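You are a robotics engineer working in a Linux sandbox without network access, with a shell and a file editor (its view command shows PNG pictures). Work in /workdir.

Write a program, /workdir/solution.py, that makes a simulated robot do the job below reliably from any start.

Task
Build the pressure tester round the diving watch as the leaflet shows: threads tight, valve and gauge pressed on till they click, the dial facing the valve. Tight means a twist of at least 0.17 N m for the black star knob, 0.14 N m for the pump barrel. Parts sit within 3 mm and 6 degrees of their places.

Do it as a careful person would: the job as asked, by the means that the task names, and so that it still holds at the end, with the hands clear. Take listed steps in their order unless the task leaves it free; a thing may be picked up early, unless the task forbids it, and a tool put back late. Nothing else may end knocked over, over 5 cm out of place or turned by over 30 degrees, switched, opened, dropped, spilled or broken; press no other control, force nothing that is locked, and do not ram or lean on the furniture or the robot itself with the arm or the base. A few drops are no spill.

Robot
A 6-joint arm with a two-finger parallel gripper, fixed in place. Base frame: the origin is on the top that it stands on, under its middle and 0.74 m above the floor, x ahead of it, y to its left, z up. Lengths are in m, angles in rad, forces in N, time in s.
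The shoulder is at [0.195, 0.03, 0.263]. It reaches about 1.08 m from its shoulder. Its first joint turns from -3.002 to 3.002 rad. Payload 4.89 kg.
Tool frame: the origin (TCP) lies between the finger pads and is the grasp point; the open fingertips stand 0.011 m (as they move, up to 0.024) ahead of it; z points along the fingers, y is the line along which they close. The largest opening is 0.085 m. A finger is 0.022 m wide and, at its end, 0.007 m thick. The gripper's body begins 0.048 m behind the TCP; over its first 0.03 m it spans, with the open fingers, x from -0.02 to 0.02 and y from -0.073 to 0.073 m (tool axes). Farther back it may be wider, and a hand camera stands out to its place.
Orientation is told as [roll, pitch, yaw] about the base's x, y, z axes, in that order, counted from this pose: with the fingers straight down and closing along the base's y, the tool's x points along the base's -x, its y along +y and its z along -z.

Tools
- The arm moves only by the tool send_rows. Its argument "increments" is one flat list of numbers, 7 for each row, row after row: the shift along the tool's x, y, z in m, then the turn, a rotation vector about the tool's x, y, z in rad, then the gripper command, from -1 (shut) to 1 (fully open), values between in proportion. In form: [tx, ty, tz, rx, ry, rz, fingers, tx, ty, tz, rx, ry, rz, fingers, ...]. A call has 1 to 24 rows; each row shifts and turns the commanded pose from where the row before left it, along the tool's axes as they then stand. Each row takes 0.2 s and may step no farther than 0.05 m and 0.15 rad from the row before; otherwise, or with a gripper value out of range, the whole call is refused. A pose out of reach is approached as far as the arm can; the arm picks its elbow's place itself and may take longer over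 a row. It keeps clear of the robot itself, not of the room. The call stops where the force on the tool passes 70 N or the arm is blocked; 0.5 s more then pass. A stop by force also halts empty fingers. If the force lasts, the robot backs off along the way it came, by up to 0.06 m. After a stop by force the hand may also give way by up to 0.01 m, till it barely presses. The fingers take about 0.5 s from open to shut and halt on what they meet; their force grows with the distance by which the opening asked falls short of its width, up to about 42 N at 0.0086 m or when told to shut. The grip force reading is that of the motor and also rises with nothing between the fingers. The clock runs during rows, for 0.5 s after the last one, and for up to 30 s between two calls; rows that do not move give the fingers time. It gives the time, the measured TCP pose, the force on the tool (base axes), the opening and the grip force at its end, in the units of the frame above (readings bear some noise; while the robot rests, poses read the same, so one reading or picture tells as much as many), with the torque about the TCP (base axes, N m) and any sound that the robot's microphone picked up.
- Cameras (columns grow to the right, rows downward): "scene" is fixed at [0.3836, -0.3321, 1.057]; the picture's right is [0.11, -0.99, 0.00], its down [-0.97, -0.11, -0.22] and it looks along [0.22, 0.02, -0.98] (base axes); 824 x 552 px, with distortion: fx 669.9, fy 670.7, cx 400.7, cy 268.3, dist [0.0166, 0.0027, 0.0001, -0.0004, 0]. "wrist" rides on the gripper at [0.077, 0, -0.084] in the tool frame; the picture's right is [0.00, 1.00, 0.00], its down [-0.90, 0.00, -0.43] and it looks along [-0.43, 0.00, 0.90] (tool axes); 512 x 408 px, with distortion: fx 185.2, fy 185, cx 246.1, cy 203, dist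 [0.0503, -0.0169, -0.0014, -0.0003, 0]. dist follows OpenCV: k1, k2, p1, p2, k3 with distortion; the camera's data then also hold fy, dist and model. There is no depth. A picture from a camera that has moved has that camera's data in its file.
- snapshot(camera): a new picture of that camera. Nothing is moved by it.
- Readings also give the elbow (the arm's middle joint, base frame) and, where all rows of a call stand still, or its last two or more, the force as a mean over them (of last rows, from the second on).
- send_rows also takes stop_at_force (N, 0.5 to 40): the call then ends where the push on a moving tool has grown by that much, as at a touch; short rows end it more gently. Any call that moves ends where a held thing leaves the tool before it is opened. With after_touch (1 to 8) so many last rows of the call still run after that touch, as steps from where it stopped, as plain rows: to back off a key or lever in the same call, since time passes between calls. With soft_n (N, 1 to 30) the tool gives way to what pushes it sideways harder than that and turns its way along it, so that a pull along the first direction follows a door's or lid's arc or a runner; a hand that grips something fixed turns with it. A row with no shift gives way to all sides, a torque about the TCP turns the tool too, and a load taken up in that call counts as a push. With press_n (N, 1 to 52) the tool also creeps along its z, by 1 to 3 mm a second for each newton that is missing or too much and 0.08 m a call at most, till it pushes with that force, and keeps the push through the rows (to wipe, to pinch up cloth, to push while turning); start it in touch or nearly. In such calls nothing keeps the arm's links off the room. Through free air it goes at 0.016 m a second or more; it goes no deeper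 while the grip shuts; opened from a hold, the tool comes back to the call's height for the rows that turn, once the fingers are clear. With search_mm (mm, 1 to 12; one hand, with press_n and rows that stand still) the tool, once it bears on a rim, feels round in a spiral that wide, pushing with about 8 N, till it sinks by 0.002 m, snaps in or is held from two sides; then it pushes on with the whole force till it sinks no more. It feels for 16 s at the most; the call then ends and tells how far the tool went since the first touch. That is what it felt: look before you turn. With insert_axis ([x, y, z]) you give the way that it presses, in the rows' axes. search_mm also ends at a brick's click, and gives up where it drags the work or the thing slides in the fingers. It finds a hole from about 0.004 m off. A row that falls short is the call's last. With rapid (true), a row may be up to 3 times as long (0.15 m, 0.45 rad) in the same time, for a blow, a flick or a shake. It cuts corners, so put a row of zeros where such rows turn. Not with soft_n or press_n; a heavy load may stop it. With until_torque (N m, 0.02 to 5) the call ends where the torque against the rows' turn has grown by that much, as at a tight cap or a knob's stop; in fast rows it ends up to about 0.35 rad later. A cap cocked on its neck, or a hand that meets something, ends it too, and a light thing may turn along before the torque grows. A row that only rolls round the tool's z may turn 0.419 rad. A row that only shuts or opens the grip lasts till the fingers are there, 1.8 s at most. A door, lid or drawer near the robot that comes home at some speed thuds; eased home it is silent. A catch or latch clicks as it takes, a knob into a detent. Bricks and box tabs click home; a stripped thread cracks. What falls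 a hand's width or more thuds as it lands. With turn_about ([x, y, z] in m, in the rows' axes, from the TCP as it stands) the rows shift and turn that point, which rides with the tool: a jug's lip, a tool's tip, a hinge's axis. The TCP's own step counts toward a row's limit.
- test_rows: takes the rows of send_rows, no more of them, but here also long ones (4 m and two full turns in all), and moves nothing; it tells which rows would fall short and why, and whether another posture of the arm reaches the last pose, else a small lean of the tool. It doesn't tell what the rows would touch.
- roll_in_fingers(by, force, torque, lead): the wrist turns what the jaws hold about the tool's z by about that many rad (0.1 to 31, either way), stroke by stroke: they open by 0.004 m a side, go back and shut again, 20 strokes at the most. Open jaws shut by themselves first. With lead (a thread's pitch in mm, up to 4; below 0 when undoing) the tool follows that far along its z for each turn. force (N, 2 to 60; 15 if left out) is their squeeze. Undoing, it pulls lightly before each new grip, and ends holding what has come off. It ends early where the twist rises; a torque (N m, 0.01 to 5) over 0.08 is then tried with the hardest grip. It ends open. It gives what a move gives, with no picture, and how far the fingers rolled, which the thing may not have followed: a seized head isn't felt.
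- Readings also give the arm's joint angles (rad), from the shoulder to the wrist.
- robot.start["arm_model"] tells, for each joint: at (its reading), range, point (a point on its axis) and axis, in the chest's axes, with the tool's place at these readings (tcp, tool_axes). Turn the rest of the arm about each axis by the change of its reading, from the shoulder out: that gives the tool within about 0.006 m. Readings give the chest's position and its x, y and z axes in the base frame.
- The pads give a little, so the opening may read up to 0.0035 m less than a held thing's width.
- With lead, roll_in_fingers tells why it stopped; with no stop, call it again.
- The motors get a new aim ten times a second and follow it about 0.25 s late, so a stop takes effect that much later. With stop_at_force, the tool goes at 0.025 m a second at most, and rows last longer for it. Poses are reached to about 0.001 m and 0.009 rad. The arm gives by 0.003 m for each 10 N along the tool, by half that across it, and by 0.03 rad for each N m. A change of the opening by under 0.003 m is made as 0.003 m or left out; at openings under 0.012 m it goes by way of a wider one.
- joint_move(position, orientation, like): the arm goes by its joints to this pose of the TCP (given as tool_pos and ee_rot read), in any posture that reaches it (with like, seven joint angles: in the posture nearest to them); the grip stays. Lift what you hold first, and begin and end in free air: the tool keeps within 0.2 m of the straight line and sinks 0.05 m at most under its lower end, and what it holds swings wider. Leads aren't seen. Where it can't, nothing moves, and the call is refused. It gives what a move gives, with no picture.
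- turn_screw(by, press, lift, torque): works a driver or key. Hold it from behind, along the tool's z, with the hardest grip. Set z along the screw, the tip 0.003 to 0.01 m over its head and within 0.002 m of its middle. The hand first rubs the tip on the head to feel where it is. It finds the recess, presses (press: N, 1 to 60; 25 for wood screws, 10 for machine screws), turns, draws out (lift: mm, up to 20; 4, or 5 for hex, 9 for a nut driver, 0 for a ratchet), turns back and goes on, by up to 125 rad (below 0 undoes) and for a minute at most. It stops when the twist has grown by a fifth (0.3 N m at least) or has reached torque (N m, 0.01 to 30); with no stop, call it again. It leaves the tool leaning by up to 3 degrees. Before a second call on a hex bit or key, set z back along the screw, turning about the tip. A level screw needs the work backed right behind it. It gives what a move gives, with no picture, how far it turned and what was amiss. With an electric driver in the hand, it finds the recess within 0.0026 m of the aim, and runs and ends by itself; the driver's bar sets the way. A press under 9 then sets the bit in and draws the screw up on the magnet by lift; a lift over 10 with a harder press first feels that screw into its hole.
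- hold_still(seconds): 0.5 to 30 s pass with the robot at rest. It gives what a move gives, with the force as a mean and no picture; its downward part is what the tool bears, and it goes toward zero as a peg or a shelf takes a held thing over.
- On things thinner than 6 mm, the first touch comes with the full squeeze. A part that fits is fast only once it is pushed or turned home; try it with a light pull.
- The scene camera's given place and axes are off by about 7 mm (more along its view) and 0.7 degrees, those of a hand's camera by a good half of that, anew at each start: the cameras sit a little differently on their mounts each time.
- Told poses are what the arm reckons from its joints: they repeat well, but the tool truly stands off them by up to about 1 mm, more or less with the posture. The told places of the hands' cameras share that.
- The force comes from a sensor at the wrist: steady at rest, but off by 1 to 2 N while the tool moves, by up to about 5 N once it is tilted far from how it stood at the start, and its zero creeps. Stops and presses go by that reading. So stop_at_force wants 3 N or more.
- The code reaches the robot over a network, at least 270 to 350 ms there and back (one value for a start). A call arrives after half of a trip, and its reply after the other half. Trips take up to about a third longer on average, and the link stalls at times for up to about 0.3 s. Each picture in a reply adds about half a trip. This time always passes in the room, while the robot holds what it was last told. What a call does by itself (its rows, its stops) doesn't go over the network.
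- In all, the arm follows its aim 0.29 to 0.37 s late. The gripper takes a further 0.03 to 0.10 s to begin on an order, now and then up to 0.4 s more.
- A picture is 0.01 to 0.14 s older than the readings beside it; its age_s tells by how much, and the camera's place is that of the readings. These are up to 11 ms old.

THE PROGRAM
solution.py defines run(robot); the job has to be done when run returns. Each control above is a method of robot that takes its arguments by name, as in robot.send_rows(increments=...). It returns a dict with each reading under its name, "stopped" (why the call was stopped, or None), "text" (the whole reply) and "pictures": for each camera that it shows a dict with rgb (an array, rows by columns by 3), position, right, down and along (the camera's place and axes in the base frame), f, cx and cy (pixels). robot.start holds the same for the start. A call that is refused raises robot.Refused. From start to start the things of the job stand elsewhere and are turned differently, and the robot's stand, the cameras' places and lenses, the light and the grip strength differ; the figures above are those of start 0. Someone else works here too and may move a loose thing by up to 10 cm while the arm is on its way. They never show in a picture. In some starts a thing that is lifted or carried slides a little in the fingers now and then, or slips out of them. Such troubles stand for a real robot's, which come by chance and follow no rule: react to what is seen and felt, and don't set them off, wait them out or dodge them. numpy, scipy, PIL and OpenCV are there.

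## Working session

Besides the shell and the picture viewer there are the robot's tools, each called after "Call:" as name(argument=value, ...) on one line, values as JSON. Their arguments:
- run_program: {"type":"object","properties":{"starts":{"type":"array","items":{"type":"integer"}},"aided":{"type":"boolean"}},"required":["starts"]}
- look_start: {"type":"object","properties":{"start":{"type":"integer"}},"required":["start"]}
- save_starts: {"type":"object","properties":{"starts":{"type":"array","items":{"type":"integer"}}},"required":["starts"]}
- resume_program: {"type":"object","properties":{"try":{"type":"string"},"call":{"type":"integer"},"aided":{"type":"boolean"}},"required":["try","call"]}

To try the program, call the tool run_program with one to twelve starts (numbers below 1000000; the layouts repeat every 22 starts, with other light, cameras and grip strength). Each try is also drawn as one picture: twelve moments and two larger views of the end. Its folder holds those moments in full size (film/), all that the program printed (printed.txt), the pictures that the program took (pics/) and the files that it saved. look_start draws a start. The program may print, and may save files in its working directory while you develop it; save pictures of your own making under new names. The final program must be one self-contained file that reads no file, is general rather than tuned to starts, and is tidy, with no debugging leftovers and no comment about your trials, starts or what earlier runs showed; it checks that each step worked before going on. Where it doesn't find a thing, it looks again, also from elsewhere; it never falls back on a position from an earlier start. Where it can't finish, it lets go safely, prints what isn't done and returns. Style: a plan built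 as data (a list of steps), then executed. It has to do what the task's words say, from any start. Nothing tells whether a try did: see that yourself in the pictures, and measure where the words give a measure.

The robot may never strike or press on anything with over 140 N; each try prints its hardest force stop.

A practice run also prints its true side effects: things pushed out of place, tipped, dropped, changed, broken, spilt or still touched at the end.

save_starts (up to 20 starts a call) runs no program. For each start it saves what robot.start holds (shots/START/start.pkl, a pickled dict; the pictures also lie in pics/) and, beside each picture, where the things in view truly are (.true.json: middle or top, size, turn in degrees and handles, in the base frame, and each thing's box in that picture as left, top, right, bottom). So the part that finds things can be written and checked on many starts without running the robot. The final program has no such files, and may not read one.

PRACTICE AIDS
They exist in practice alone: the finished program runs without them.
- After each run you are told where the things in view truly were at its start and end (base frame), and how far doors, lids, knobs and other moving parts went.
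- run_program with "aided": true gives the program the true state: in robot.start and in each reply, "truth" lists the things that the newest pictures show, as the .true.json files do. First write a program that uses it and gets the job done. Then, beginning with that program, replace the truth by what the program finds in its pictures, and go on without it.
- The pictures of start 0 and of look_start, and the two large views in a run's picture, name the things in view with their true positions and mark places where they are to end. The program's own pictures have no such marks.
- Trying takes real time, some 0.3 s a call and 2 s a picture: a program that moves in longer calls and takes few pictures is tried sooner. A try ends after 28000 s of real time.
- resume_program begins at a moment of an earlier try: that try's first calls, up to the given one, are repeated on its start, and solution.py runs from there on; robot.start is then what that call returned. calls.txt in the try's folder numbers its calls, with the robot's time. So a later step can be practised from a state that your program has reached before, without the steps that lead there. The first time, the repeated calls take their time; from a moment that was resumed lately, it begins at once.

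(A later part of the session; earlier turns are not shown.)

```bash
cd /workdir && cat src/00_head.py src/20_robot.py src/30_parts.py
```

```text
"""Builds the pressure tester round the diving watch, in the leaflet's order.

Every thing is modelled as a union of tubes and boxes. The same models serve to find the things in
the pictures, to choose grips and to keep the hand clear. Lengths are in m, but the tables of shapes
are in mm. Poses are 4 x 4 matrices in the robot's base frame.
"""
import heapq
import itertools
from collections import Counter
from dataclasses import dataclass, field, replace
from functools import cached_property, lru_cache

import cv2
import numpy as np
from scipy import ndimage
from scipy.linalg import block_diag
from scipy.spatial.transform import Rotation

MM = 0.001
DEG = np.pi / 180
X, Y, Z = np.eye(3)


class Trouble(Exception):
    """Something did not go as planned; the step may be tried again."""


class Lost(Trouble):
    """The held part has left the fingers."""


class Astray(Trouble):
    """A part is not on its seat."""


class Moved(Trouble):
    """The tester is not where it was."""


class NoWay(Trouble):
    """The arm cannot get to a pose."""


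# ---------------------------------------------------------------- poses

def frame(rotation=np.eye(3), position=(0, 0, 0)):
    rotation, position = np.asarray(rotation, float), np.asarray(position, float)
    pose = np.zeros(np.broadcast_shapes(rotation.shape[:-2], position.shape[:-1]) + (4, 4))
    pose[..., :3, :3], pose[..., :3, 3], pose[..., 3, 3] = rotation, position, 1
    return pose


def shift(position):
    return frame(position=position)


def turn(axis, angle):
    vector = np.asarray(angle, float)[..., None] * np.asarray(axis, float)
    return frame(Rotation.from_rotvec(vector.reshape(-1, 3)).as_matrix().reshape(vector.shape + (3,)))


def inverse(pose):
    rotation = np.swapaxes(pose[..., :3, :3], -1, -2)
    return frame(rotation, -(rotation @ pose[..., :3, 3:])[..., 0])


def apply(pose, points):
    return points @ np.swapaxes(pose[..., :3, :3], -1, -2) + pose[..., None, :3, 3]


def spot(pose, point):
    return pose[..., :3, :3] @ np.asarray(point, float) + pose[..., :3, 3]


def to_step(pose):
    """A pose as six numbers: its shift and its rotation vector."""
    return np.concatenate([pose[..., :3, 3], Rotation.from_matrix(pose[..., :3, :3]).as_rotvec()], -1)


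def from_step(step):
    return frame(Rotation.from_rotvec(step[..., 3:]).as_matrix(), step[..., :3])


def norm(vectors):
    return np.linalg.norm(vectors, axis=-1)


def unit(vectors):
    return vectors / np.maximum(norm(vectors), 1e-12)[..., None]


def angle_between(a, b):
    return np.arccos(np.clip((unit(a) * unit(b)).sum(-1), -1, 1))


def swing(a, b):
    """The least turn that takes direction a to direction b."""
    axis = np.cross(a, b)
    return turn(unit(axis) if norm(axis) > 1e-9 else X, angle_between(a, b))


def heading(pose):
    return np.arctan2(pose[1, 0], pose[0, 0])


def wrap(angle, period=2 * np.pi):
    return (angle + period / 2) % period - period / 2


def round_about(count):
    return np.arange(count) * 2 * np.pi / count


def along(start, end, count):
    """Poses on the straight way from start to end, both included."""
    share = np.linspace(0, 1, count)[:, None]
    turned = Rotation.from_rotvec(share * to_step(inverse(start) @ end)[3:]).as_matrix()
    return frame(start[:3, :3] @ turned, start[:3, 3] + share * (end[:3, 3] - start[:3, 3]))
# ---------------------------------------------------------------- the robot's shape

WIDEST = 0.085
SHOULDER = np.array([0.06, 0, 0.263])
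UPPER_ARM, FOREARM, SIDESTEP, WRIST, HAND = 0.425, 0.392, 0.134, 0.1, 0.242
JOINT_LOW = np.array([-2.967, -1.658, 0.035, -1.152, 0.25, -3.054])
JOINT_HIGH = np.array([2.967, 1.955, 2.862, 4.765, 2.89, 3.054])
DOWN = frame(np.diag([-1.0, 1, -1]))
ROBOT_PLATE = block(BLACK, (-130, 150), (-210, 130), (58, 102))
ROBOT_BODY = ROBOT_PLATE + tube(BLACK, 30, 0, 1500, x=-89, y=-171)
ROBOT_COLUMN = tube(BLACK, 84, 60, 310, x=60)
CAMERA_MOUNT = shift((0.07685, 0, -0.0844)) @ turn(Y, -25.5 * DEG) @ turn(Z, 90 * DEG)
CAMERA_HOUSING = (bar(BLACK, (88.5, 0, -114), (77, 0, -90), Y, 38, 28)
                  + bar(BLACK, (36, 0, -126), (74, 0, -108), Y, 20, 14))


def fingertip(opening):
    """How far the fingertips stand ahead of the TCP."""
    return min(np.sqrt(0.05715 ** 2 - (opening / 2 - 0.0049) ** 2) - 0.0320, 0.0246)


@lru_cache(None)
def gripper_shape(opening_mm):
    half, tip = opening_mm / 2, fingertip(opening_mm * MM) / MM
    knee = (0, np.interp(opening_mm, (0, 60, 85), (57, 66, 67.5)), np.interp(opening_mm, (0, 60, 85), (-64, -82, -89)))
    ankle = (0, half + 26, tip - 50)
    finger = union([block(BLACK, (-11, 11), (half, half + 7), (tip - 37.5, tip)),
                    block(BLACK, (-8, 8), (half + 7, half + 14), (tip - 42, tip - 6)),
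                    block(BLACK, (-13.5, 13.5), (half + 1, half + 34), (tip - 56, tip - 41)),
                    bar(BLACK, (0, 12.7, -80), (0, half + 7.5, tip - 43), X, 38, 14),
                    bar(BLACK, ankle, knee, X, 27, 17),
                    bar(BLACK, (0, 30, -84), np.add(knee, (0, 7, 0)), X, 25, 20)])
    return union([copies(finger, (0, np.pi)), block(BLACK, (-15, 15), (-44, 44), (-106, -68)),
                  block(BLACK, (-15, 15), (-28, 28), (-68, -49)), tube(BLACK, 38.5, -200, -106),
                  block(BLACK, (-56, -31), (-17, 17), (-123, -86))])


def gripper(opening):
    return gripper_shape(int(round(np.clip(opening, 0, WIDEST) / MM)))


@lru_cache(None)
def hand_shape_points(opening_mm, fine):
    solid = gripper_shape(opening_mm) + CAMERA_HOUSING
    points = np.concatenate([solid[[0, 1, 6, 7]].skin(3 * MM), solid.skin(6 * MM)]) if fine else solid.skin(24 * MM)
    return points[np.unique(np.round(points / (2 * MM)), axis=0, return_index=True)[1]]


def hand_points(opening, fine=False):
    return hand_shape_points(int(round(np.clip(opening, 0, WIDEST) / MM)), fine)


def links(joints):
    """The tool's poses, and the arm's corners from the shoulder to the wrist, for rows of joint angles."""
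    pan, lift, bend, pitch, yaw, roll = np.atleast_2d(joints).T[..., None]
    out = np.cos(pan) * X + np.sin(pan) * Y
    side = np.cross(Z, out)
    elbow = SHOULDER + UPPER_ARM * (np.sin(lift) * out + np.cos(lift) * Z)
    first = elbow + FOREARM * (np.sin(lift + bend) * out + np.cos(lift + bend) * Z)
    droop = lift + bend - pitch
    ahead = np.cos(droop) * out - np.sin(droop) * Z
    second = first + SIDESTEP * side
    third = second + WRIST * ahead
    z = np.cos(yaw) * side - np.sin(yaw) * np.cross(ahead, side)
    x = -ahead * np.cos(roll) - np.cross(z, ahead) * np.sin(roll)
    corners = (SHOULDER + 0.135 * side, elbow + 0.135 * side, elbow + 0.019 * side, first + 0.019 * side, first, second, third)
    return frame(np.stack([x, np.cross(z, x), z], -1), third + HAND * z), corners


def joints_for(poses):
    """Joint angles for tool poses, in the posture that the arm starts in; NaN where there are none."""
    poses = poses.reshape(-1, 4, 4)
    x, z = poses[:, :3, 0], poses[:, :3, 2]
    wrist = poses[:, :3, 3] - HAND * z - SHOULDER
    with np.errstate(invalid="ignore"):
        pan = np.arctan2(wrist[:, 1], wrist[:, 0]) - np.arcsin(SIDESTEP / np.hypot(wrist[:, 0], wrist[:, 1]))
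        out = np.cos(pan)[:, None] * X + np.sin(pan)[:, None] * Y
        yaw = np.arccos((z * np.cross(Z, out)).sum(1))
        droop = np.arctan2(-(z * out).sum(1), -z[:, 2])
        ahead = np.cos(droop)[:, None] * out - np.sin(droop)[:, None] * Z
        far, high = (wrist * out).sum(1) - WRIST * np.cos(droop), wrist[:, 2] + WRIST * np.sin(droop)
        bend = np.arccos((far ** 2 + high ** 2 - UPPER_ARM ** 2 - FOREARM ** 2) / (2 * UPPER_ARM * FOREARM))
        lift = np.arctan2(far, high) - np.arctan2(FOREARM * np.sin(bend), UPPER_ARM + FOREARM * np.cos(bend))
        pitch = wrap(lift + bend - droop - 1.8) + 1.8
        roll = np.arctan2(-(np.cross(z, ahead) * x).sum(1), -(ahead * x).sum(1))
    return np.stack([pan, lift, bend, pitch, yaw, roll], 1)


ARM_LINKS = ((0, 1, 8, 0.080), (2, 3, 12, 0.070), (4, 5, 4, 0.066), (5, 6, 3, 0.057))
HAND_BALLS = np.array([(0, s * 68, z, 24) for s in (1, -1) for z in (-89, -65, -42)]
                      + [(0, s * 47, z, 15) for s in (1, -1) for z in (-20, 5)]
                      + [(83, 0, -102, 24), (-43, 0, -104, 26)] + [(0, 0, z, 45) for z in (-85, -130, -180, -230)]) * MM


def arm_balls(corners):
    """Balls that cover the arm's links: their middles and their radii."""
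    middles = [corners[a] + (corners[b] - corners[a]) * share for a, b, count, _ in ARM_LINKS
               for share in np.linspace(0, 1, count)]
    return np.stack(middles, 1), np.concatenate([[radius] * count for _, _, count, radius in ARM_LINKS])


def arm_shape(joints):
    """A rough solid round the arm and the hand."""
    poses, corners = links(joints)
    middles, radii = arm_balls(corners)
    balls = zip(np.vstack([middles[0], apply(poses[0], HAND_BALLS[:, :3])]), np.append(radii, HAND_BALLS[:, 3]) / MM)
    return union(tube(BLACK, radius, -0.8 * radius, 0.8 * radius).at(shift(middle)) for middle, radius in balls)


def off_line(points, start, end):
    line, offset = (end - start)[:, None], points - start[:, None]
    return norm(offset - np.clip((offset * line).sum(-1) / (line * line).sum(-1), 0, 1)[..., None] * line)


def arm_room(joints, world, cap=0.03):
    """The least gap that the arm keeps from the robot itself and from the world; -1 beyond its joints' ranges."""
    room = np.full(len(joints), -1.0)
    slack = np.minimum(joints - JOINT_LOW, JOINT_HIGH - joints)
    valid = np.all(slack > 0.03, 1) & (joints[:, 2] > 0.2)
    if valid.any():
        poses, corners = links(joints[valid])
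        arm, arm_radii = arm_balls(corners)
        balls = np.concatenate([arm, apply(poses, HAND_BALLS[:, :3])], 1)
        radii = np.concatenate([arm_radii, HAND_BALLS[:, 3]])
        outer, hand = slice(20, None), slice(len(arm_radii), None)
        gaps = [ROBOT_BODY.distance(balls, 0.12) - radii,
                ROBOT_COLUMN.distance(balls[:, 10:], 0.12) - radii[10:],
                off_line(balls[:, outer], corners[0], corners[1]) - 0.074 - radii[outer],
                off_line(balls[:, hand], corners[2], corners[3]) - 0.052 - radii[hand],
                world.distance(arm[:, 7:], 0.12) - arm_radii[7:] - 0.005]
        room[valid] = np.minimum(np.concatenate(gaps, 1).min(1), cap)
    return room


def room_for(points, poses, world, cap):
    """The least gap between points that ride on the tool and the world, for each of the tool's poses."""
    poses = poses.reshape(-1, 4, 4)
    batch = max(1, 150000 // len(points))
    gaps = [world.distance(apply(poses[i:i + batch], points), cap).min(1) for i in range(0, len(poses), batch)]
    return np.concatenate(gaps) if gaps else np.zeros(0)
# ---------------------------------------------------------------- the things' shapes
# A part's z is the axis along which it goes on, and its origin is the middle of its lower end.

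ROD_CIRCLE, ROD_ANGLES = 46, np.array([90, 210, 330]) * DEG
PLATE_TOP, STUD_X, VALVE_Y = 22, 98.1, -25.7

BASE = union([block(BLUE, (-64, 124.5), (-61.3, 56.5), (1, 22)),
              tube(METAL, 25.1, 22, 31, bore=4.2), tube(BLACK, 4.2, 22, 22.5),
              tube(METAL, 11.8, 22, 25.4, x=STUD_X), tube(METAL, 5, 25.4, 33.4, x=STUD_X),
              copies(tube(STEEL, 2.7, 22, 133, x=ROD_CIRCLE) + tube(METAL, 4.8, 22, 25.6, x=ROD_CIRCLE), ROD_ANGLES)])
RING = tube(BLACK, 30, 1.5, 3.5, bore=25.2)
STAND = union([tube(BLACK, 4, 0, 9), tube(BLACK, 8.6, 9, 12), tube(BLACK, 6, 12, 33), tube(BLACK, 18, 33, 38.3)])
WATCH = union([tube(METAL, 14.2, 0, 3.5), tube(METAL, 16.7, 3.5, 10), tube(BLACK, 16.7, 10, 12.8, bore=13.9),
               tube(DIAL, 13.9, 10, 12.5), block(METAL, (-1.8, 1.8), (-20, -16.5), (4.7, 8.3)),
               copies(union([block(METAL, (13, 20), (8.5, 10.7), (3.5, 8)), block(METAL, (13, 20), (-10.7, -8.5), (3.5, 8)),
                             block(METAL, (18.3, 19.7), (-8.5, 8.5), (4, 5.4))]), (0, np.pi))])
CYLINDER = tube(GLASS, 29.5, 0, 79.5, bore=26.5) + tube(RIM, 29.5, 79.5, 80, bore=26.5)
LIP_SEAL = tube(ORANGE, 24.3, 0, 5.8, bore=19.9) + tube(ORANGE, 29.9, 5.8, 12, bore=19.9)
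LID = union([tube(METAL, 34, 0, 9), tube(METAL, 11.9, 9, 25), tube(BRASS, 3.5, 25, 34),
             tube(BRASS, 5.4, 9, 12, y=VALVE_Y), tube(BRASS, 2.9, 12, 19.5, y=VALVE_Y),
             copies(block(METAL, (28, ROD_CIRCLE - 3), (-10.1, 10.1), (0, 9))
                    + tube(METAL, 10.1, 0, 9, bore=2.9, x=ROD_CIRCLE), ROD_ANGLES)])
KNOB = union([tube(BRASS, 7, 0, 6, bore=2.8), tube(BLACK, 10.8, 6, 16.2, bore=3),
              copies(tube(BLACK, 4.2, 6, 16.2, x=8.3), round_about(6))])
VALVE = tube(BRASS, 5.7, 0, 14) + tube(RED, 6.6, 14, 24.5)
GAUGE = tube(BRASS, 7.8, 0, 21, bore=4.5) + union([tube(BLACK, 24.8, -9, 7.5), tube(METAL, 24.8, 7.5, 9.5, bore=22),
                                                   tube(WHITE, 22, 7.5, 9)]).at(shift(43.9 * MM * Z) @ turn(X, np.pi / 2))
BARREL = union([tube(BRASS, 11.7, 0, 13, bore=5), tube(BRASS, 10.9, 13, 77.7, bore=8.5), tube(BRASS, 12.7, 77.7, 92, bore=8.5)])
PLUNGER = union([tube(WHITE, 7.5, 0, 12.5), tube(WHITE, 6, 12.5, 17), tube(STEEL, 2.9, 17, 62.7), tube(BLACK, 6.9, 62.7, 68),
                 tube(BLACK, 9.1, 68, 75.8), tube(RED, 13.9, 75.8, 87), tube(RED, 11.4, 87, 90)])

SEAL_BOARD = union([block(WOOD, (-96, 96), (-139.7, 139.7), (0, 8)), tube(WOOD, 18, 8, 15, bore=15, x=-53.5, y=-5.5),
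                    tube(WOOD, 8.2, 8, 19, bore=4.5, x=41.5, y=-11.3)]
                   + [block(WOOD, (-96, -18), (y - 3, y + 3), (8, 16)) for y in (-82.8, -107)])
PUMP_BOARD = union([block(WOOD, (-96, 96), (-139.7, 139.7), (0, 8)), tube(WOOD, 17, 8, 17.5, x=-12.2, y=-80),
                    tube(WOOD, 11, 8, 44, bore=8.5, x=46.5, y=96.5)]
                   + [tube(WOOD, 3.2, 8, 17, x=x, y=y) for x, y in ((-55, 25), (-55.5, 103), (58, 10))])
KNOB_BOARD = block(WOOD, (-90, 90), (-29.7, 29.7), (0, 8))
GEAR_BOARD = block(WOOD, (-88, 88), (-139, 139), (0, 8))
GEARS = union([block(BRASS, (18, 84), (-130, 130), (8, 62))]
              + [tube(BRASS, radius, 8, 45, x=-47, y=y) + tube(BRASS, 8, 45, 62, x=-47, y=y)
                 for y, radius in ((-98, 32), (-18, 23), (48, 18), (102, 17))])
LEAFLET = block(WHITE, (-211, 211), (0, 303), (-4, 0)).at(turn(X, 60 * DEG))
LEAFLET_FOOT = (block(WHITE, (-210, 210), (3, 96), (-1, 0)) + block(BLUE, (67, 174), (14, 82), (0, 0.4))).at(turn(X, 60 * DEG))


def tilts(direction, *degrees):
    """A direction, and others all round it at the given angles."""
    rings = [turn(Z, round_about(int(round(np.sin(angle * DEG) * 24)))) @ turn(Y, angle * DEG) for angle in degrees]
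    return np.concatenate([swing(Z, direction) @ ring for ring in [np.eye(4)[None]] + rings])[:, :3, 2]


ANY_WAY_UP = turn(Y, np.arange(0, 181, 15) * DEG)[:, :3, 2]
UPRIGHT = Z[None]


@dataclass(eq=False)
class Kind:
    """A sort of thing: its shape, which of its directions may point up, and the heights on which it may rest."""
    name: str
    solid: Solid
    ups: np.ndarray
    folds: int = 0
    floors: tuple = (0, 8, PLATE_TOP)
    turns: int = 24
    grain: float = 4 * MM
    faintness: float = 0

    @cached_property
    def tumbled(self):
        """The same sort of thing, lying any way up."""
        if self.folds == 1:
            return replace(self, ups=np.vstack([tilts(Z, 16, 32, 50, 70, 90), tilts(-Z, 16, 32, 50, 70)]))
        return replace(self, ups=ANY_WAY_UP[:7] if self in (ring, cylinder) else ANY_WAY_UP)


base = Kind("tester base", BASE, UPRIGHT, 1, (0,), 48, 8 * MM)
leaflet = Kind("leaflet", LEAFLET_FOOT, UPRIGHT, 1, (0,), 90, 12 * MM)
seal_board = Kind("seal board", SEAL_BOARD, UPRIGHT, 1, (0,), 72, 8 * MM)
pump_board = Kind("pump board", PUMP_BOARD, UPRIGHT, 1, (0,), 72, 8 * MM)
knob_board = Kind("knob board", KNOB_BOARD, UPRIGHT, 1, (0,), 72, 8 * MM)
gear_board = Kind("gear board", GEAR_BOARD, UPRIGHT, 1, (0,), 72, 8 * MM)
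ring = Kind("black seal ring", RING, ANY_WAY_UP[:3], floors=(0, 8, 16, PLATE_TOP, 24))
stand = Kind("watch stand", STAND, ANY_WAY_UP)
watch = Kind("diving watch", WATCH, np.vstack([tilts(Z, 16, 32), tilts(-Z, 20)]), 1)
cylinder = Kind("clear cylinder", CYLINDER, ANY_WAY_UP[[0, 1, 5, 6]], faintness=0.1)
lip_seal = Kind("orange lip seal", LIP_SEAL, ANY_WAY_UP[[0, 1, 2, 10, 11, 12]])
lid = Kind("chamber lid", LID, tilts(Z, 14), 1, turns=36)
knob = Kind("black star knob", KNOB, ANY_WAY_UP, 6)
valve = Kind("red bleed valve", VALVE, ANY_WAY_UP)
gauge = Kind("pressure gauge", GAUGE, np.vstack([tilts(Y, 16), tilts(-Y, 16), tilts(Z, 16), [X, -X]]), 1)
barrel = Kind("pump barrel", BARREL, ANY_WAY_UP[[0, 5, 6, 7, 12]], turns=36)
plunger = Kind("pump plunger", PLUNGER, ANY_WAY_UP[[0, 5, 6, 7, 12]], turns=36, faintness=0.06)

# Once in place, the ring is mirrored in the boss, and of the cylinder only the rim stands out against the base.
LOOKS_IN_PLACE = {ring: replace(ring, solid=tube(BLACK, 30, 1.5, 3.5)),
                  cylinder: replace(cylinder, solid=tube(RIM, 29.5, 79.5, 80), faintness=0.17)}
```

```bash
cd /workdir && cat src/55_bench.py
```

```text
# ---------------------------------------------------------------- the bench and what lies on it
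# The bench's frame stands at the middle of the leaflet's foot; its y points to the wall.

TABLE = block(MAT, (-2000, 2000), (-2000, 2000), (-50, 0))
LEAFLET_AND_PROP = union([LEAFLET, block(WHITE, (-211, 211), (0, 303), (-60, 0)).at(turn(X, 60 * DEG)),
                          block(WHITE, (-211, 211), (90, 200), (0, 150))])
SURROUNDINGS = union([block(WHITE, (-2000, 2000), (205, 300), (0, 1500)),
                      block(WHITE, (470, 2000), (-10, 205), (0, 270)), block(WHITE, (-2000, -540), (-10, 205), (0, 270)),
                      block(WHITE, (600, 2000), (-570, 0), (0, 120))])
UNSEEN_ROOM = union([tube(WHITE, 3000, 0, 190, bore=200), tube(WHITE, 3000, 0, 265, bore=250)])
UNSEEN_PARTS = tube(WHITE, 3000, 0, ABOVE_ALL / MM)
WORK_AREA = (-0.5, -0.53, 0.002), (0.44, 0.13, 0.115)
BOARD_AREAS = {seal_board: (-0.224, -0.18), pump_board: (0.224, -0.18), knob_board: (0, -0.115), gear_board: (0.464, -0.18)}
PARTS = (ring, stand, watch, cylinder, lip_seal, lid, knob, knob, knob, valve, gauge, barrel, plunger)

GOOD, SURE = 0.45, 0.55
ON_THE_TABLE = spread_of((5, 5, 0.3), (0.05, 0.05, 2))
AS_RECKONED = spread_of(1, 0.3)
AS_SHIFTED = spread_of((5, 5, 1), (0.3, 0.3, 3))
AS_SEATED = spread_of(0.2, 0.15)


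@dataclass(eq=False)
class Thing:
    """A thing on the bench, its pose None while unknown. Once it is built in, seat is its pose on the tester's base."""
    kind: Kind
    pose: np.ndarray = None
    seat: np.ndarray = None
    last_seen: np.ndarray = None
    missed_at: list = field(default_factory=list)
    failed_grips: list = field(default_factory=list)

    @property
    def solid(self):
        return self.kind.solid.at(self.pose)

    @property
    def centre(self):
        return centre(self.kind, self.pose)

    def lose(self):
        self.last_seen, self.pose, self.seat = self.centre, None, None


def best_of(results):
    return max(results, key=lambda result: result[0], default=(-1, None))


def solids_of(things):
    return union(thing.solid for thing in things if thing.pose is not None)


class Bench:
    """Where everything is, and the looking that finds it out."""

    def __init__(self, robot, arm):
        self.robot, self.arm = robot, arm
        self.camera = Camera()
        self.base, self.gears = Thing(base), Solid()
        self.boards = [Thing(kind) for kind in BOARD_AREAS]
        self.parts = [Thing(kind) for kind in PARTS]
        self.frame, self.room = None, Solid()
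        self.held = None
        self.surveys = 0

    def solids(self, *without):
        return solids_of(thing for thing in [self.base] + self.boards + self.parts if thing not in without)

    def world(self, *without):
        return TABLE + self.room + self.gears + self.solids(*without)

    def built(self):
        return [thing for thing in self.parts if thing.seat is not None]

    def has_built(self, kind):
        return any(thing.kind is kind for thing in self.built())

    def loose(self):
        return [thing for thing in self.parts if thing.seat is None and thing is not self.held]

    def tester(self):
        return union([BASE] + [thing.kind.solid.at(thing.seat) for thing in self.built()])

    def deck(self):
        """The middle of the chamber's top, as far as that is built."""
        tester = self.tester()
        wide = ~tester.boxes & (tester.sizes[:, 0] > 0.016) & (tester.poses[:, 2, 2] > 0.9)
        return spot(self.base.pose, Z * tester[wide].bounds()[1][:, 2].max())

    def place_base(self, pose):
        self.base.pose = shift(pose[:3, 3] * (1, 1, 0)) @ turn(Z, heading(pose))
        for thing in self.built():
            thing.pose = self.base.pose @ thing.seat

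    def build_in(self, thing, pose):
        thing.pose, thing.seat = pose, inverse(self.base.pose) @ pose

    def is_in_chamber(self, point):
        return norm(point[..., :2] - self.base.pose[:2, 3]) < 0.06

    def free_spots(self, thing, near):
        """Poses on bare mat or wood within easy reach, well away from each other, from all things and from the bench's edge."""
        grid = np.stack(np.meshgrid(np.arange(-0.4, 0.4, 0.01), np.arange(-0.45, -0.08, 0.01), [0]), -1).reshape(-1, 3)
        points, world = apply(self.frame, grid), ROBOT_PLATE + self.room + self.gears + self.solids(thing)
        is_slab = world.boxes & (world.bounds()[1][:, 2] < 0.011)
        on_wood = (world[is_slab].distance(points * (1, 1, 0) + Z * 0.004, 0.01) < 0).reshape(-1, 80)
        to_step_edge = 0.01 * (ndimage.distance_transform_edt(on_wood) + ndimage.distance_transform_edt(~on_wood)).ravel()
        points[:, 2] = 0.008 * on_wood.ravel()
        room = np.minimum(world[~is_slab].distance(points + Z * 0.004, 0.12), 1.5 * to_step_edge)
        costs = (0.1 / np.maximum(room, 1e-3) + 20 * (norm(points - SHOULDER * X) - 0.55) ** 2 + norm(points - near)
                 + 8 * np.maximum(0, -0.3 - grid[:, 1]))
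        spots = []
        for _ in range(4):
            spots.append(shift(points[np.argmin(costs)]))
            costs[norm(points - spots[-1][:3, 3]) < 0.08] = np.inf
        return spots

    def set_down(self, thing, pose):
        """A part's pose, with its lowest point drawn toward the ground if it is next to that."""
        points, world = apply(pose, thing.kind.solid.skin(3 * MM)), self.world(thing)
        gap = world[world.boxes].cast(points[points[:, 2].argmin()] + Z * 0.004, -Z[None])[0][0] - 0.004
        return shift(-Z * 0.75 * gap) @ pose if abs(gap) < 0.0035 and thing.kind is not ring else pose

    # ------------------------------------------------------------ taking pictures

    def snapshot(self):
        picture = self.robot.snapshot(camera="wrist")["pictures"]["wrist"]
        view = View(picture, self.camera, opening=self.arm.opening, held=self.arm.held)
        view.tool = view.told @ inverse(CAMERA_MOUNT)
        self.arm.agree_with(view.tool)
        return view

    def views_of(self, point, radius, subject=None, unseen=Solid()):
        """Yields close views of the space round a point, from ever new sides."""
        arm, world, others = self.arm, self.world() + unseen, self.solids(subject)
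        arm.open_wide(world)
        options = itertools.product(round_about(12), np.array([0, 20, -20, 40]) * DEG, (0.05, 0.08, 0.12, 0.17, 0.23))
        yaw, lean, away = np.array(list(options)).T
        poses = shift(point) @ turn(Z, yaw) @ turn(Y, lean) @ DOWN @ shift(np.outer(away + radius, (0.2, 0, -1)) - 0.025 * X)
        joints = joints_for(poses)
        usable = arm_room(joints, world) > 0.012
        usable[usable] = room_for(arm.points(), poses[usable], world, 0.03) > 0.018
        poses, joints, eyes = poses[usable], joints[usable], (poses[usable] @ CAMERA_MOUNT)[:, :3, 3]
        probes = point + 0.7 * radius * np.vstack([Z, X, -X, Y, -Y])
        depth = others[others.colours != GLASS].cast(eyes[:, None], probes - eyes[:, None])[0]
        costs = 8 * away[usable] + 0.5 * np.abs(lean[usable]) + 2 * np.mean(depth < 1 - radius / norm(eyes - point)[:, None], 1)
        for _ in range(min(len(costs), 12)):
            best = np.argmin(costs + 0.15 * norm((joints - arm.joints) * (3, 3, 3, 1, 1, 0.7)))
            costs[best] = np.inf
            try:
                travel(arm, poses[best], world)
            except NoWay:
                continue
            yield self.snapshot()
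            costs += 3 * np.maximum(0, 1 - angle_between(eyes - point, eyes[best] - point) / (50 * DEG))

    def look_at(self, point, count, radius, subject=None, unseen=Solid()):
        return list(itertools.islice(self.views_of(point, radius, subject, unseen), count))

    # ------------------------------------------------------------ the tester, the leaflet and the boards

    def spot_base(self):
        """The base's rough pose, from the fixed camera. If the arm hides it, the arm swings aside."""
        for swing_by in (0, 0.5, -1):
            if swing_by:
                raised = self.arm.pose @ shift(-Z * max(0, 0.36 - self.arm.pose[2, 3]))
                travel(self.arm, turn(Z, swing_by) @ raised, TABLE + UNSEEN_PARTS)
            view = View(self.robot.snapshot(camera="scene")["pictures"]["scene"], Camera())
            hidden = arm_shape(self.arm.joints)
            volume = Volume([view], np.eye(4), (-0.3, -1.2, 0.002), (1.3, 1, 0.04), base.grain, hidden)
            quality, pose = best_of(refine([view], base, pose, hidden) for pose in guesses(volume, base, 4))
            if quality > GOOD:
                return pose
        raise Trouble("the tester's base was not found")

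    def find_base(self, reach):
        """Finds the base within reach of its supposed place, and corrects the hand camera's mount on it."""
        point, height = self.base.centre, self.tester().bounds()[1][:, 2].max() / MM
        unseen = UNSEEN_PARTS + tube(WHITE, reach / MM + 100, 0, height).at(shift(point * (1, 1, 0)))
        views = self.look_at(spot(self.base.pose, Z * 0.06), 5, 0.05, self.base, unseen)
        volume = Volume(views, shift(point * (1, 1, 0)), (-0.3, -0.3, 0.002), (0.3, 0.3, 0.04), base.grain)
        poses = guesses(volume, base, 4) + [self.base.pose]
        quality, pose = best_of(refine(views, base, pose, reaches=(10, 8, 6, 4, 3)) for pose in poses)
        self.calibrate(views, pose)
        if score(views, self.tester(), self.base.pose) < GOOD:
            raise Trouble("the tester's base was not found")
        return views

    def calibrate(self, views, pose):
        for reaches in ((8, 6, 4, 3), (3, 2, 2)):
            pose = fit(views, self.tester(), pose, reaches, ON_THE_TABLE, camera=self.camera)
        self.place_base(pose)

    def find_leaflet(self, views):
        """Says whether the leaflet is found. It stands behind the base, on the side of the wooden boards, and faces it."""
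        middle = self.base.pose[:3, 3]
        volume = Volume(views, shift(middle), (-0.7, -0.7, 0.006), (0.7, 0.7, 0.1), leaflet.grain)
        wood = volume.places(WOOD) - middle
        behind = unit(wood[norm(wood) < 0.3].sum(0))

        def faces_base(poses, _):
            x, y, _ = spot(inverse(poses), middle).T
            return (np.abs(x) < 0.15) & (np.abs(y + 0.26) < 0.13) & (poses[:, :3, 1] @ behind > 0.1)

        poses = [pose @ shift(X * x) for pose in guesses(volume, leaflet, 2, faces_base) for x in (-0.05, 0, 0.05)]
        quality, pose = best_of(refine(views, leaflet, pose, reaches=(12, 8, 5, 3, 2)) for pose in poses)
        self.leaflet_quality = quality
        if quality > 0.4:
            self.frame, self.room = pose, (LEAFLET_AND_PROP + SURROUNDINGS).at(pose)
        return quality > 0.4

    def find_boards(self, views):
        volume = Volume(views, self.frame, (-0.58, -0.55, 0.008), (0.68, 0.09, 0.008), 0.008)
        for board in self.boards:
            def in_its_area(poses, _):
                local = inverse(self.frame) @ poses
                return (norm(local[:, :2, 3] - BOARD_AREAS[board.kind]) < 0.14) & (local[:, 0, 0] > 0.6)

            poses = guesses(volume, board.kind, 4, in_its_area)
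            quality, pose = best_of(refine(views, board.kind, pose, reaches=(8, 5, 3, 2)) for pose in poses)
            board.pose, board.quality = pose, quality
            if board.kind is gear_board:
                self.gears = GEARS.at(self.frame @ shift(BOARD_AREAS[gear_board] + (0,)) if pose is None else pose)

    def get_bearings(self):
        """Finds the base, the leaflet and with it the bench's frame, and then all the rest."""
        self.place_base(self.spot_base())
        self.room = UNSEEN_ROOM.at(self.base.pose)
        views = self.find_base(0.04)
        for _ in range(3):
            if self.find_leaflet(views):
                return self.survey(views)
            views += self.look_at(spot(self.base.pose, Z * 0.1), 4, 0.15)
        raise Trouble("the leaflet was not found")

    def sight(self, host, view):
        """Renews the tester's place from a picture, and returns the pose in which that shows one of its parts."""
        tester, around = self.tester(), self.solids(self.base, *self.built())
        poses = [fit([view], tester, self.base.pose, reaches, known, around)
                 for reaches, known in (((4, 3, 2, 2), AS_RECKONED), ((10, 7, 5, 3, 2, 2), AS_SHIFTED))]
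        quality, pose = best_of((edge_score([view], tester, pose, around) + bonus, pose) for pose, bonus in zip(poses, (0, -0.05)))
        self.sight_quality = quality
        if quality < 0.25:
            raise Moved("the tester is not where it was")
        self.place_base(pose)
        if host is self.base:
            return pose
        others = self.solids(host).at(pose @ inverse(self.base.pose))
        return fit([view], host.kind.solid, pose @ host.seat, (2, 2), AS_SEATED, others)

    # ------------------------------------------------------------ the loose parts

    def survey(self, views=()):
        """Looks over the whole bench, from other places each time, and finds the boards and the loose parts."""
        views, offset = list(views), 0.04 * np.sin(2 * self.surveys)
        self.surveys += 1
        columns = [[(x + offset, y + offset / 2, 0) for y in (-0.39, -0.22, -0.06)[::(-1) ** number]]
                   for number, x in enumerate(np.linspace(-0.35, 0.33, 5))]
        for point in apply(self.frame, np.concatenate(columns)):
            views += self.look_at(point, 1, 0.09, unseen=UNSEEN_PARTS)
        self.calibrate(views, self.base.pose)
        self.find_leaflet(views)
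        self.find_boards(views)
        for thing in self.loose():
            thing.pose = None
        doubts = self.find_parts(views)
        for thing in self.loose():
            for point in doubts.get(thing.kind, [])[:3]:
                if thing.pose is None:
                    closer = self.look_at(point, 2, 0.09, unseen=UNSEEN_PARTS)
                    quality, pose = self.search(closer + best_views(views, point, 2), thing, point, 0.025)
                    thing.pose = pose if quality > GOOD else None
        return views

    def is_vacant(self, kind, pose):
        taken = solids_of([self.base] + self.parts)
        return np.mean(taken.distance(apply(pose, kind.solid.skin(8 * MM)), 0.005) < 0.001) < 0.3

    def candidates(self, volume, kind, count, taken, wanted, decks=()):
        """Rough poses for a part whose centre lies where it is wanted: the likeliest of all, and of the upright ones."""
        def is_possible(poses, floor):
            centres = centre(kind, poses)
            on_plate = BASE[:1].at(self.base.pose).distance(centres * (1, 1, 0) + Z * 0.01, 0.01) < 0
            on_floor = self.is_in_chamber(centres) if floor in decks else on_plate == (floor == PLATE_TOP)
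            return wanted(centres) & on_floor & (taken.distance(centres, 0.01) > 0.001)

        totals, poses = matches(volume, kind, is_possible, decks)
        is_upright = poses[:, 2, 2] > 0.9
        return likeliest(kind, totals, poses, count) + likeliest(kind, totals[is_upright], poses[is_upright], 2)

    def find_parts(self, views):
        """Finds loose parts, the plainest first. Returns the likeliest places of those that stay in doubt."""
        tried, doubts = {kind: [] for kind in PARTS}, {}
        for least, plate in ((0.65, 1), (SURE, 1), (SURE, 1), (0.5, 0)):
            masked = LEAFLET.at(self.frame) + self.gears + solids_of(self.parts) + self.base.solid[1 - plate:]
            volume, others, results = Volume(views, self.frame, *WORK_AREA, 4 * MM, masked), self.solids(), []
            for kind in dict.fromkeys(thing.kind for thing in self.loose() if thing.pose is None):
                barred = np.array([point for quality, point in tried[kind] if quality < 0.4]).reshape(-1, 3)
                missed = [point for thing in self.parts if thing.kind is kind for point in thing.missed_at]

                def is_new(centres):
                    return np.all(norm((centres[:, None] - barred)[..., :2]) > 0.006, 1)

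                sort = kind if plate else kind.tumbled
                for pose in self.candidates(volume, sort, 4 * PARTS.count(kind), masked + self.base.solid, is_new):
                    quality, exact = refine(best_views(views, centre(kind, pose), 4), kind, pose, others)
                    quality -= 0.1 * sum(norm(point - centre(kind, exact)) < 0.02 for point in missed)
                    tried[kind].append((quality, centre(kind, pose)))
                    results.append((quality, kind, exact))
            for quality, kind, pose in sorted(results, key=lambda result: -result[0]):
                thing = next((thing for thing in self.loose() if thing.kind is kind and thing.pose is None), None)
                if thing and quality > least and self.is_vacant(kind, pose):
                    thing.pose, thing.quality = pose, quality
        for kind, places in tried.items():
            for _, point in sorted(places, key=lambda place: -place[0]):
                known = doubts.setdefault(kind, []) + [thing.centre for thing in self.parts if thing.pose is not None]
                if all(norm((point - other)[:2]) > 0.02 for other in known):
                    doubts[kind].append(point)
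        return doubts

    def search(self, views, thing, point, reach, is_tumbled=False):
        """The best score and pose for a part within reach of a point. It may lie on the chamber, or lean on that."""
        kind, others, deck = thing.kind, self.solids(thing), self.deck()
        levels = deck[2] / MM + np.arange(24, -41, -8)
        decks = tuple(levels[levels > PLATE_TOP + 4]) * bool(norm((point - deck)[:2]) < reach + 0.06)
        half, top = reach + kind.solid.centred.extent + 0.015, 2 * kind.solid.centred.extent + max(decks + (25,)) * MM
        volume = Volume(views, shift(point * (1, 1, 0)), (-half, -half, 0.001), (half, half, top), 0.75 * kind.grain)
        poses = self.candidates(volume, kind.tumbled if is_tumbled else kind, 12 if is_tumbled else 6, others,
                                lambda centres: norm((centres - point)[:, :2]) < reach, decks)
        poses += [thing.pose] * (thing.pose is not None)
        return best_of(refine(best_views(views, centre(kind, pose), 4), kind, pose, others) for pose in poses)

    def look_round(self, thing):
        """Looks for a part that has fallen or been moved, round the place where it was last seen."""
        point, thing.last_seen = thing.last_seen * (1, 1, 0), None
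        views = self.look_at(point + Z * 0.02, 4, 0.1, thing, UNSEEN_PARTS)
        if norm((point - self.deck())[:2]) < 0.12:
            views += self.look_at(self.deck(), 2, 0.06, thing, UNSEEN_PARTS)
            self.calibrate(views, self.base.pose)
        quality, pose = self.search(views, thing, point, 0.13, True)
        thing.quality = quality
        if quality > 0.5 and self.is_vacant(thing.kind, pose):
            thing.pose = pose

    def locate(self, thing):
        """Takes a close look at a loose part, and returns the views. If it is gone, it is looked for near and far."""
        for attempt in range(4):
            if attempt == 2:
                thing.last_seen = self.deck()
            if thing.pose is None and thing.last_seen is not None:
                self.look_round(thing)
            if thing.pose is None:
                self.survey()
            if thing.pose is not None:
                point, views = thing.centre, []
                for view in self.views_of(point, thing.kind.solid.centred.extent / 2, thing):
                    views.append(view)
                    if len(views) == 3 or len(views) == 1 and self.search(views, thing, point, 0.03)[0] < 0.3:
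                        break
                quality, pose = self.search(views, thing, point, 0.03)
                if quality < SURE and len(views) == 3:
                    quality, pose = best_of([(quality, pose), self.search(views, thing, point, 0.03, True)])
                thing.quality = quality
                if quality > GOOD:
                    thing.pose = self.set_down(thing, pose)
                    return views
                thing.missed_at.append(point)
                thing.pose, thing.last_seen = None, None if attempt else point
        raise Trouble(f"the {thing.kind.name} was not found")
```

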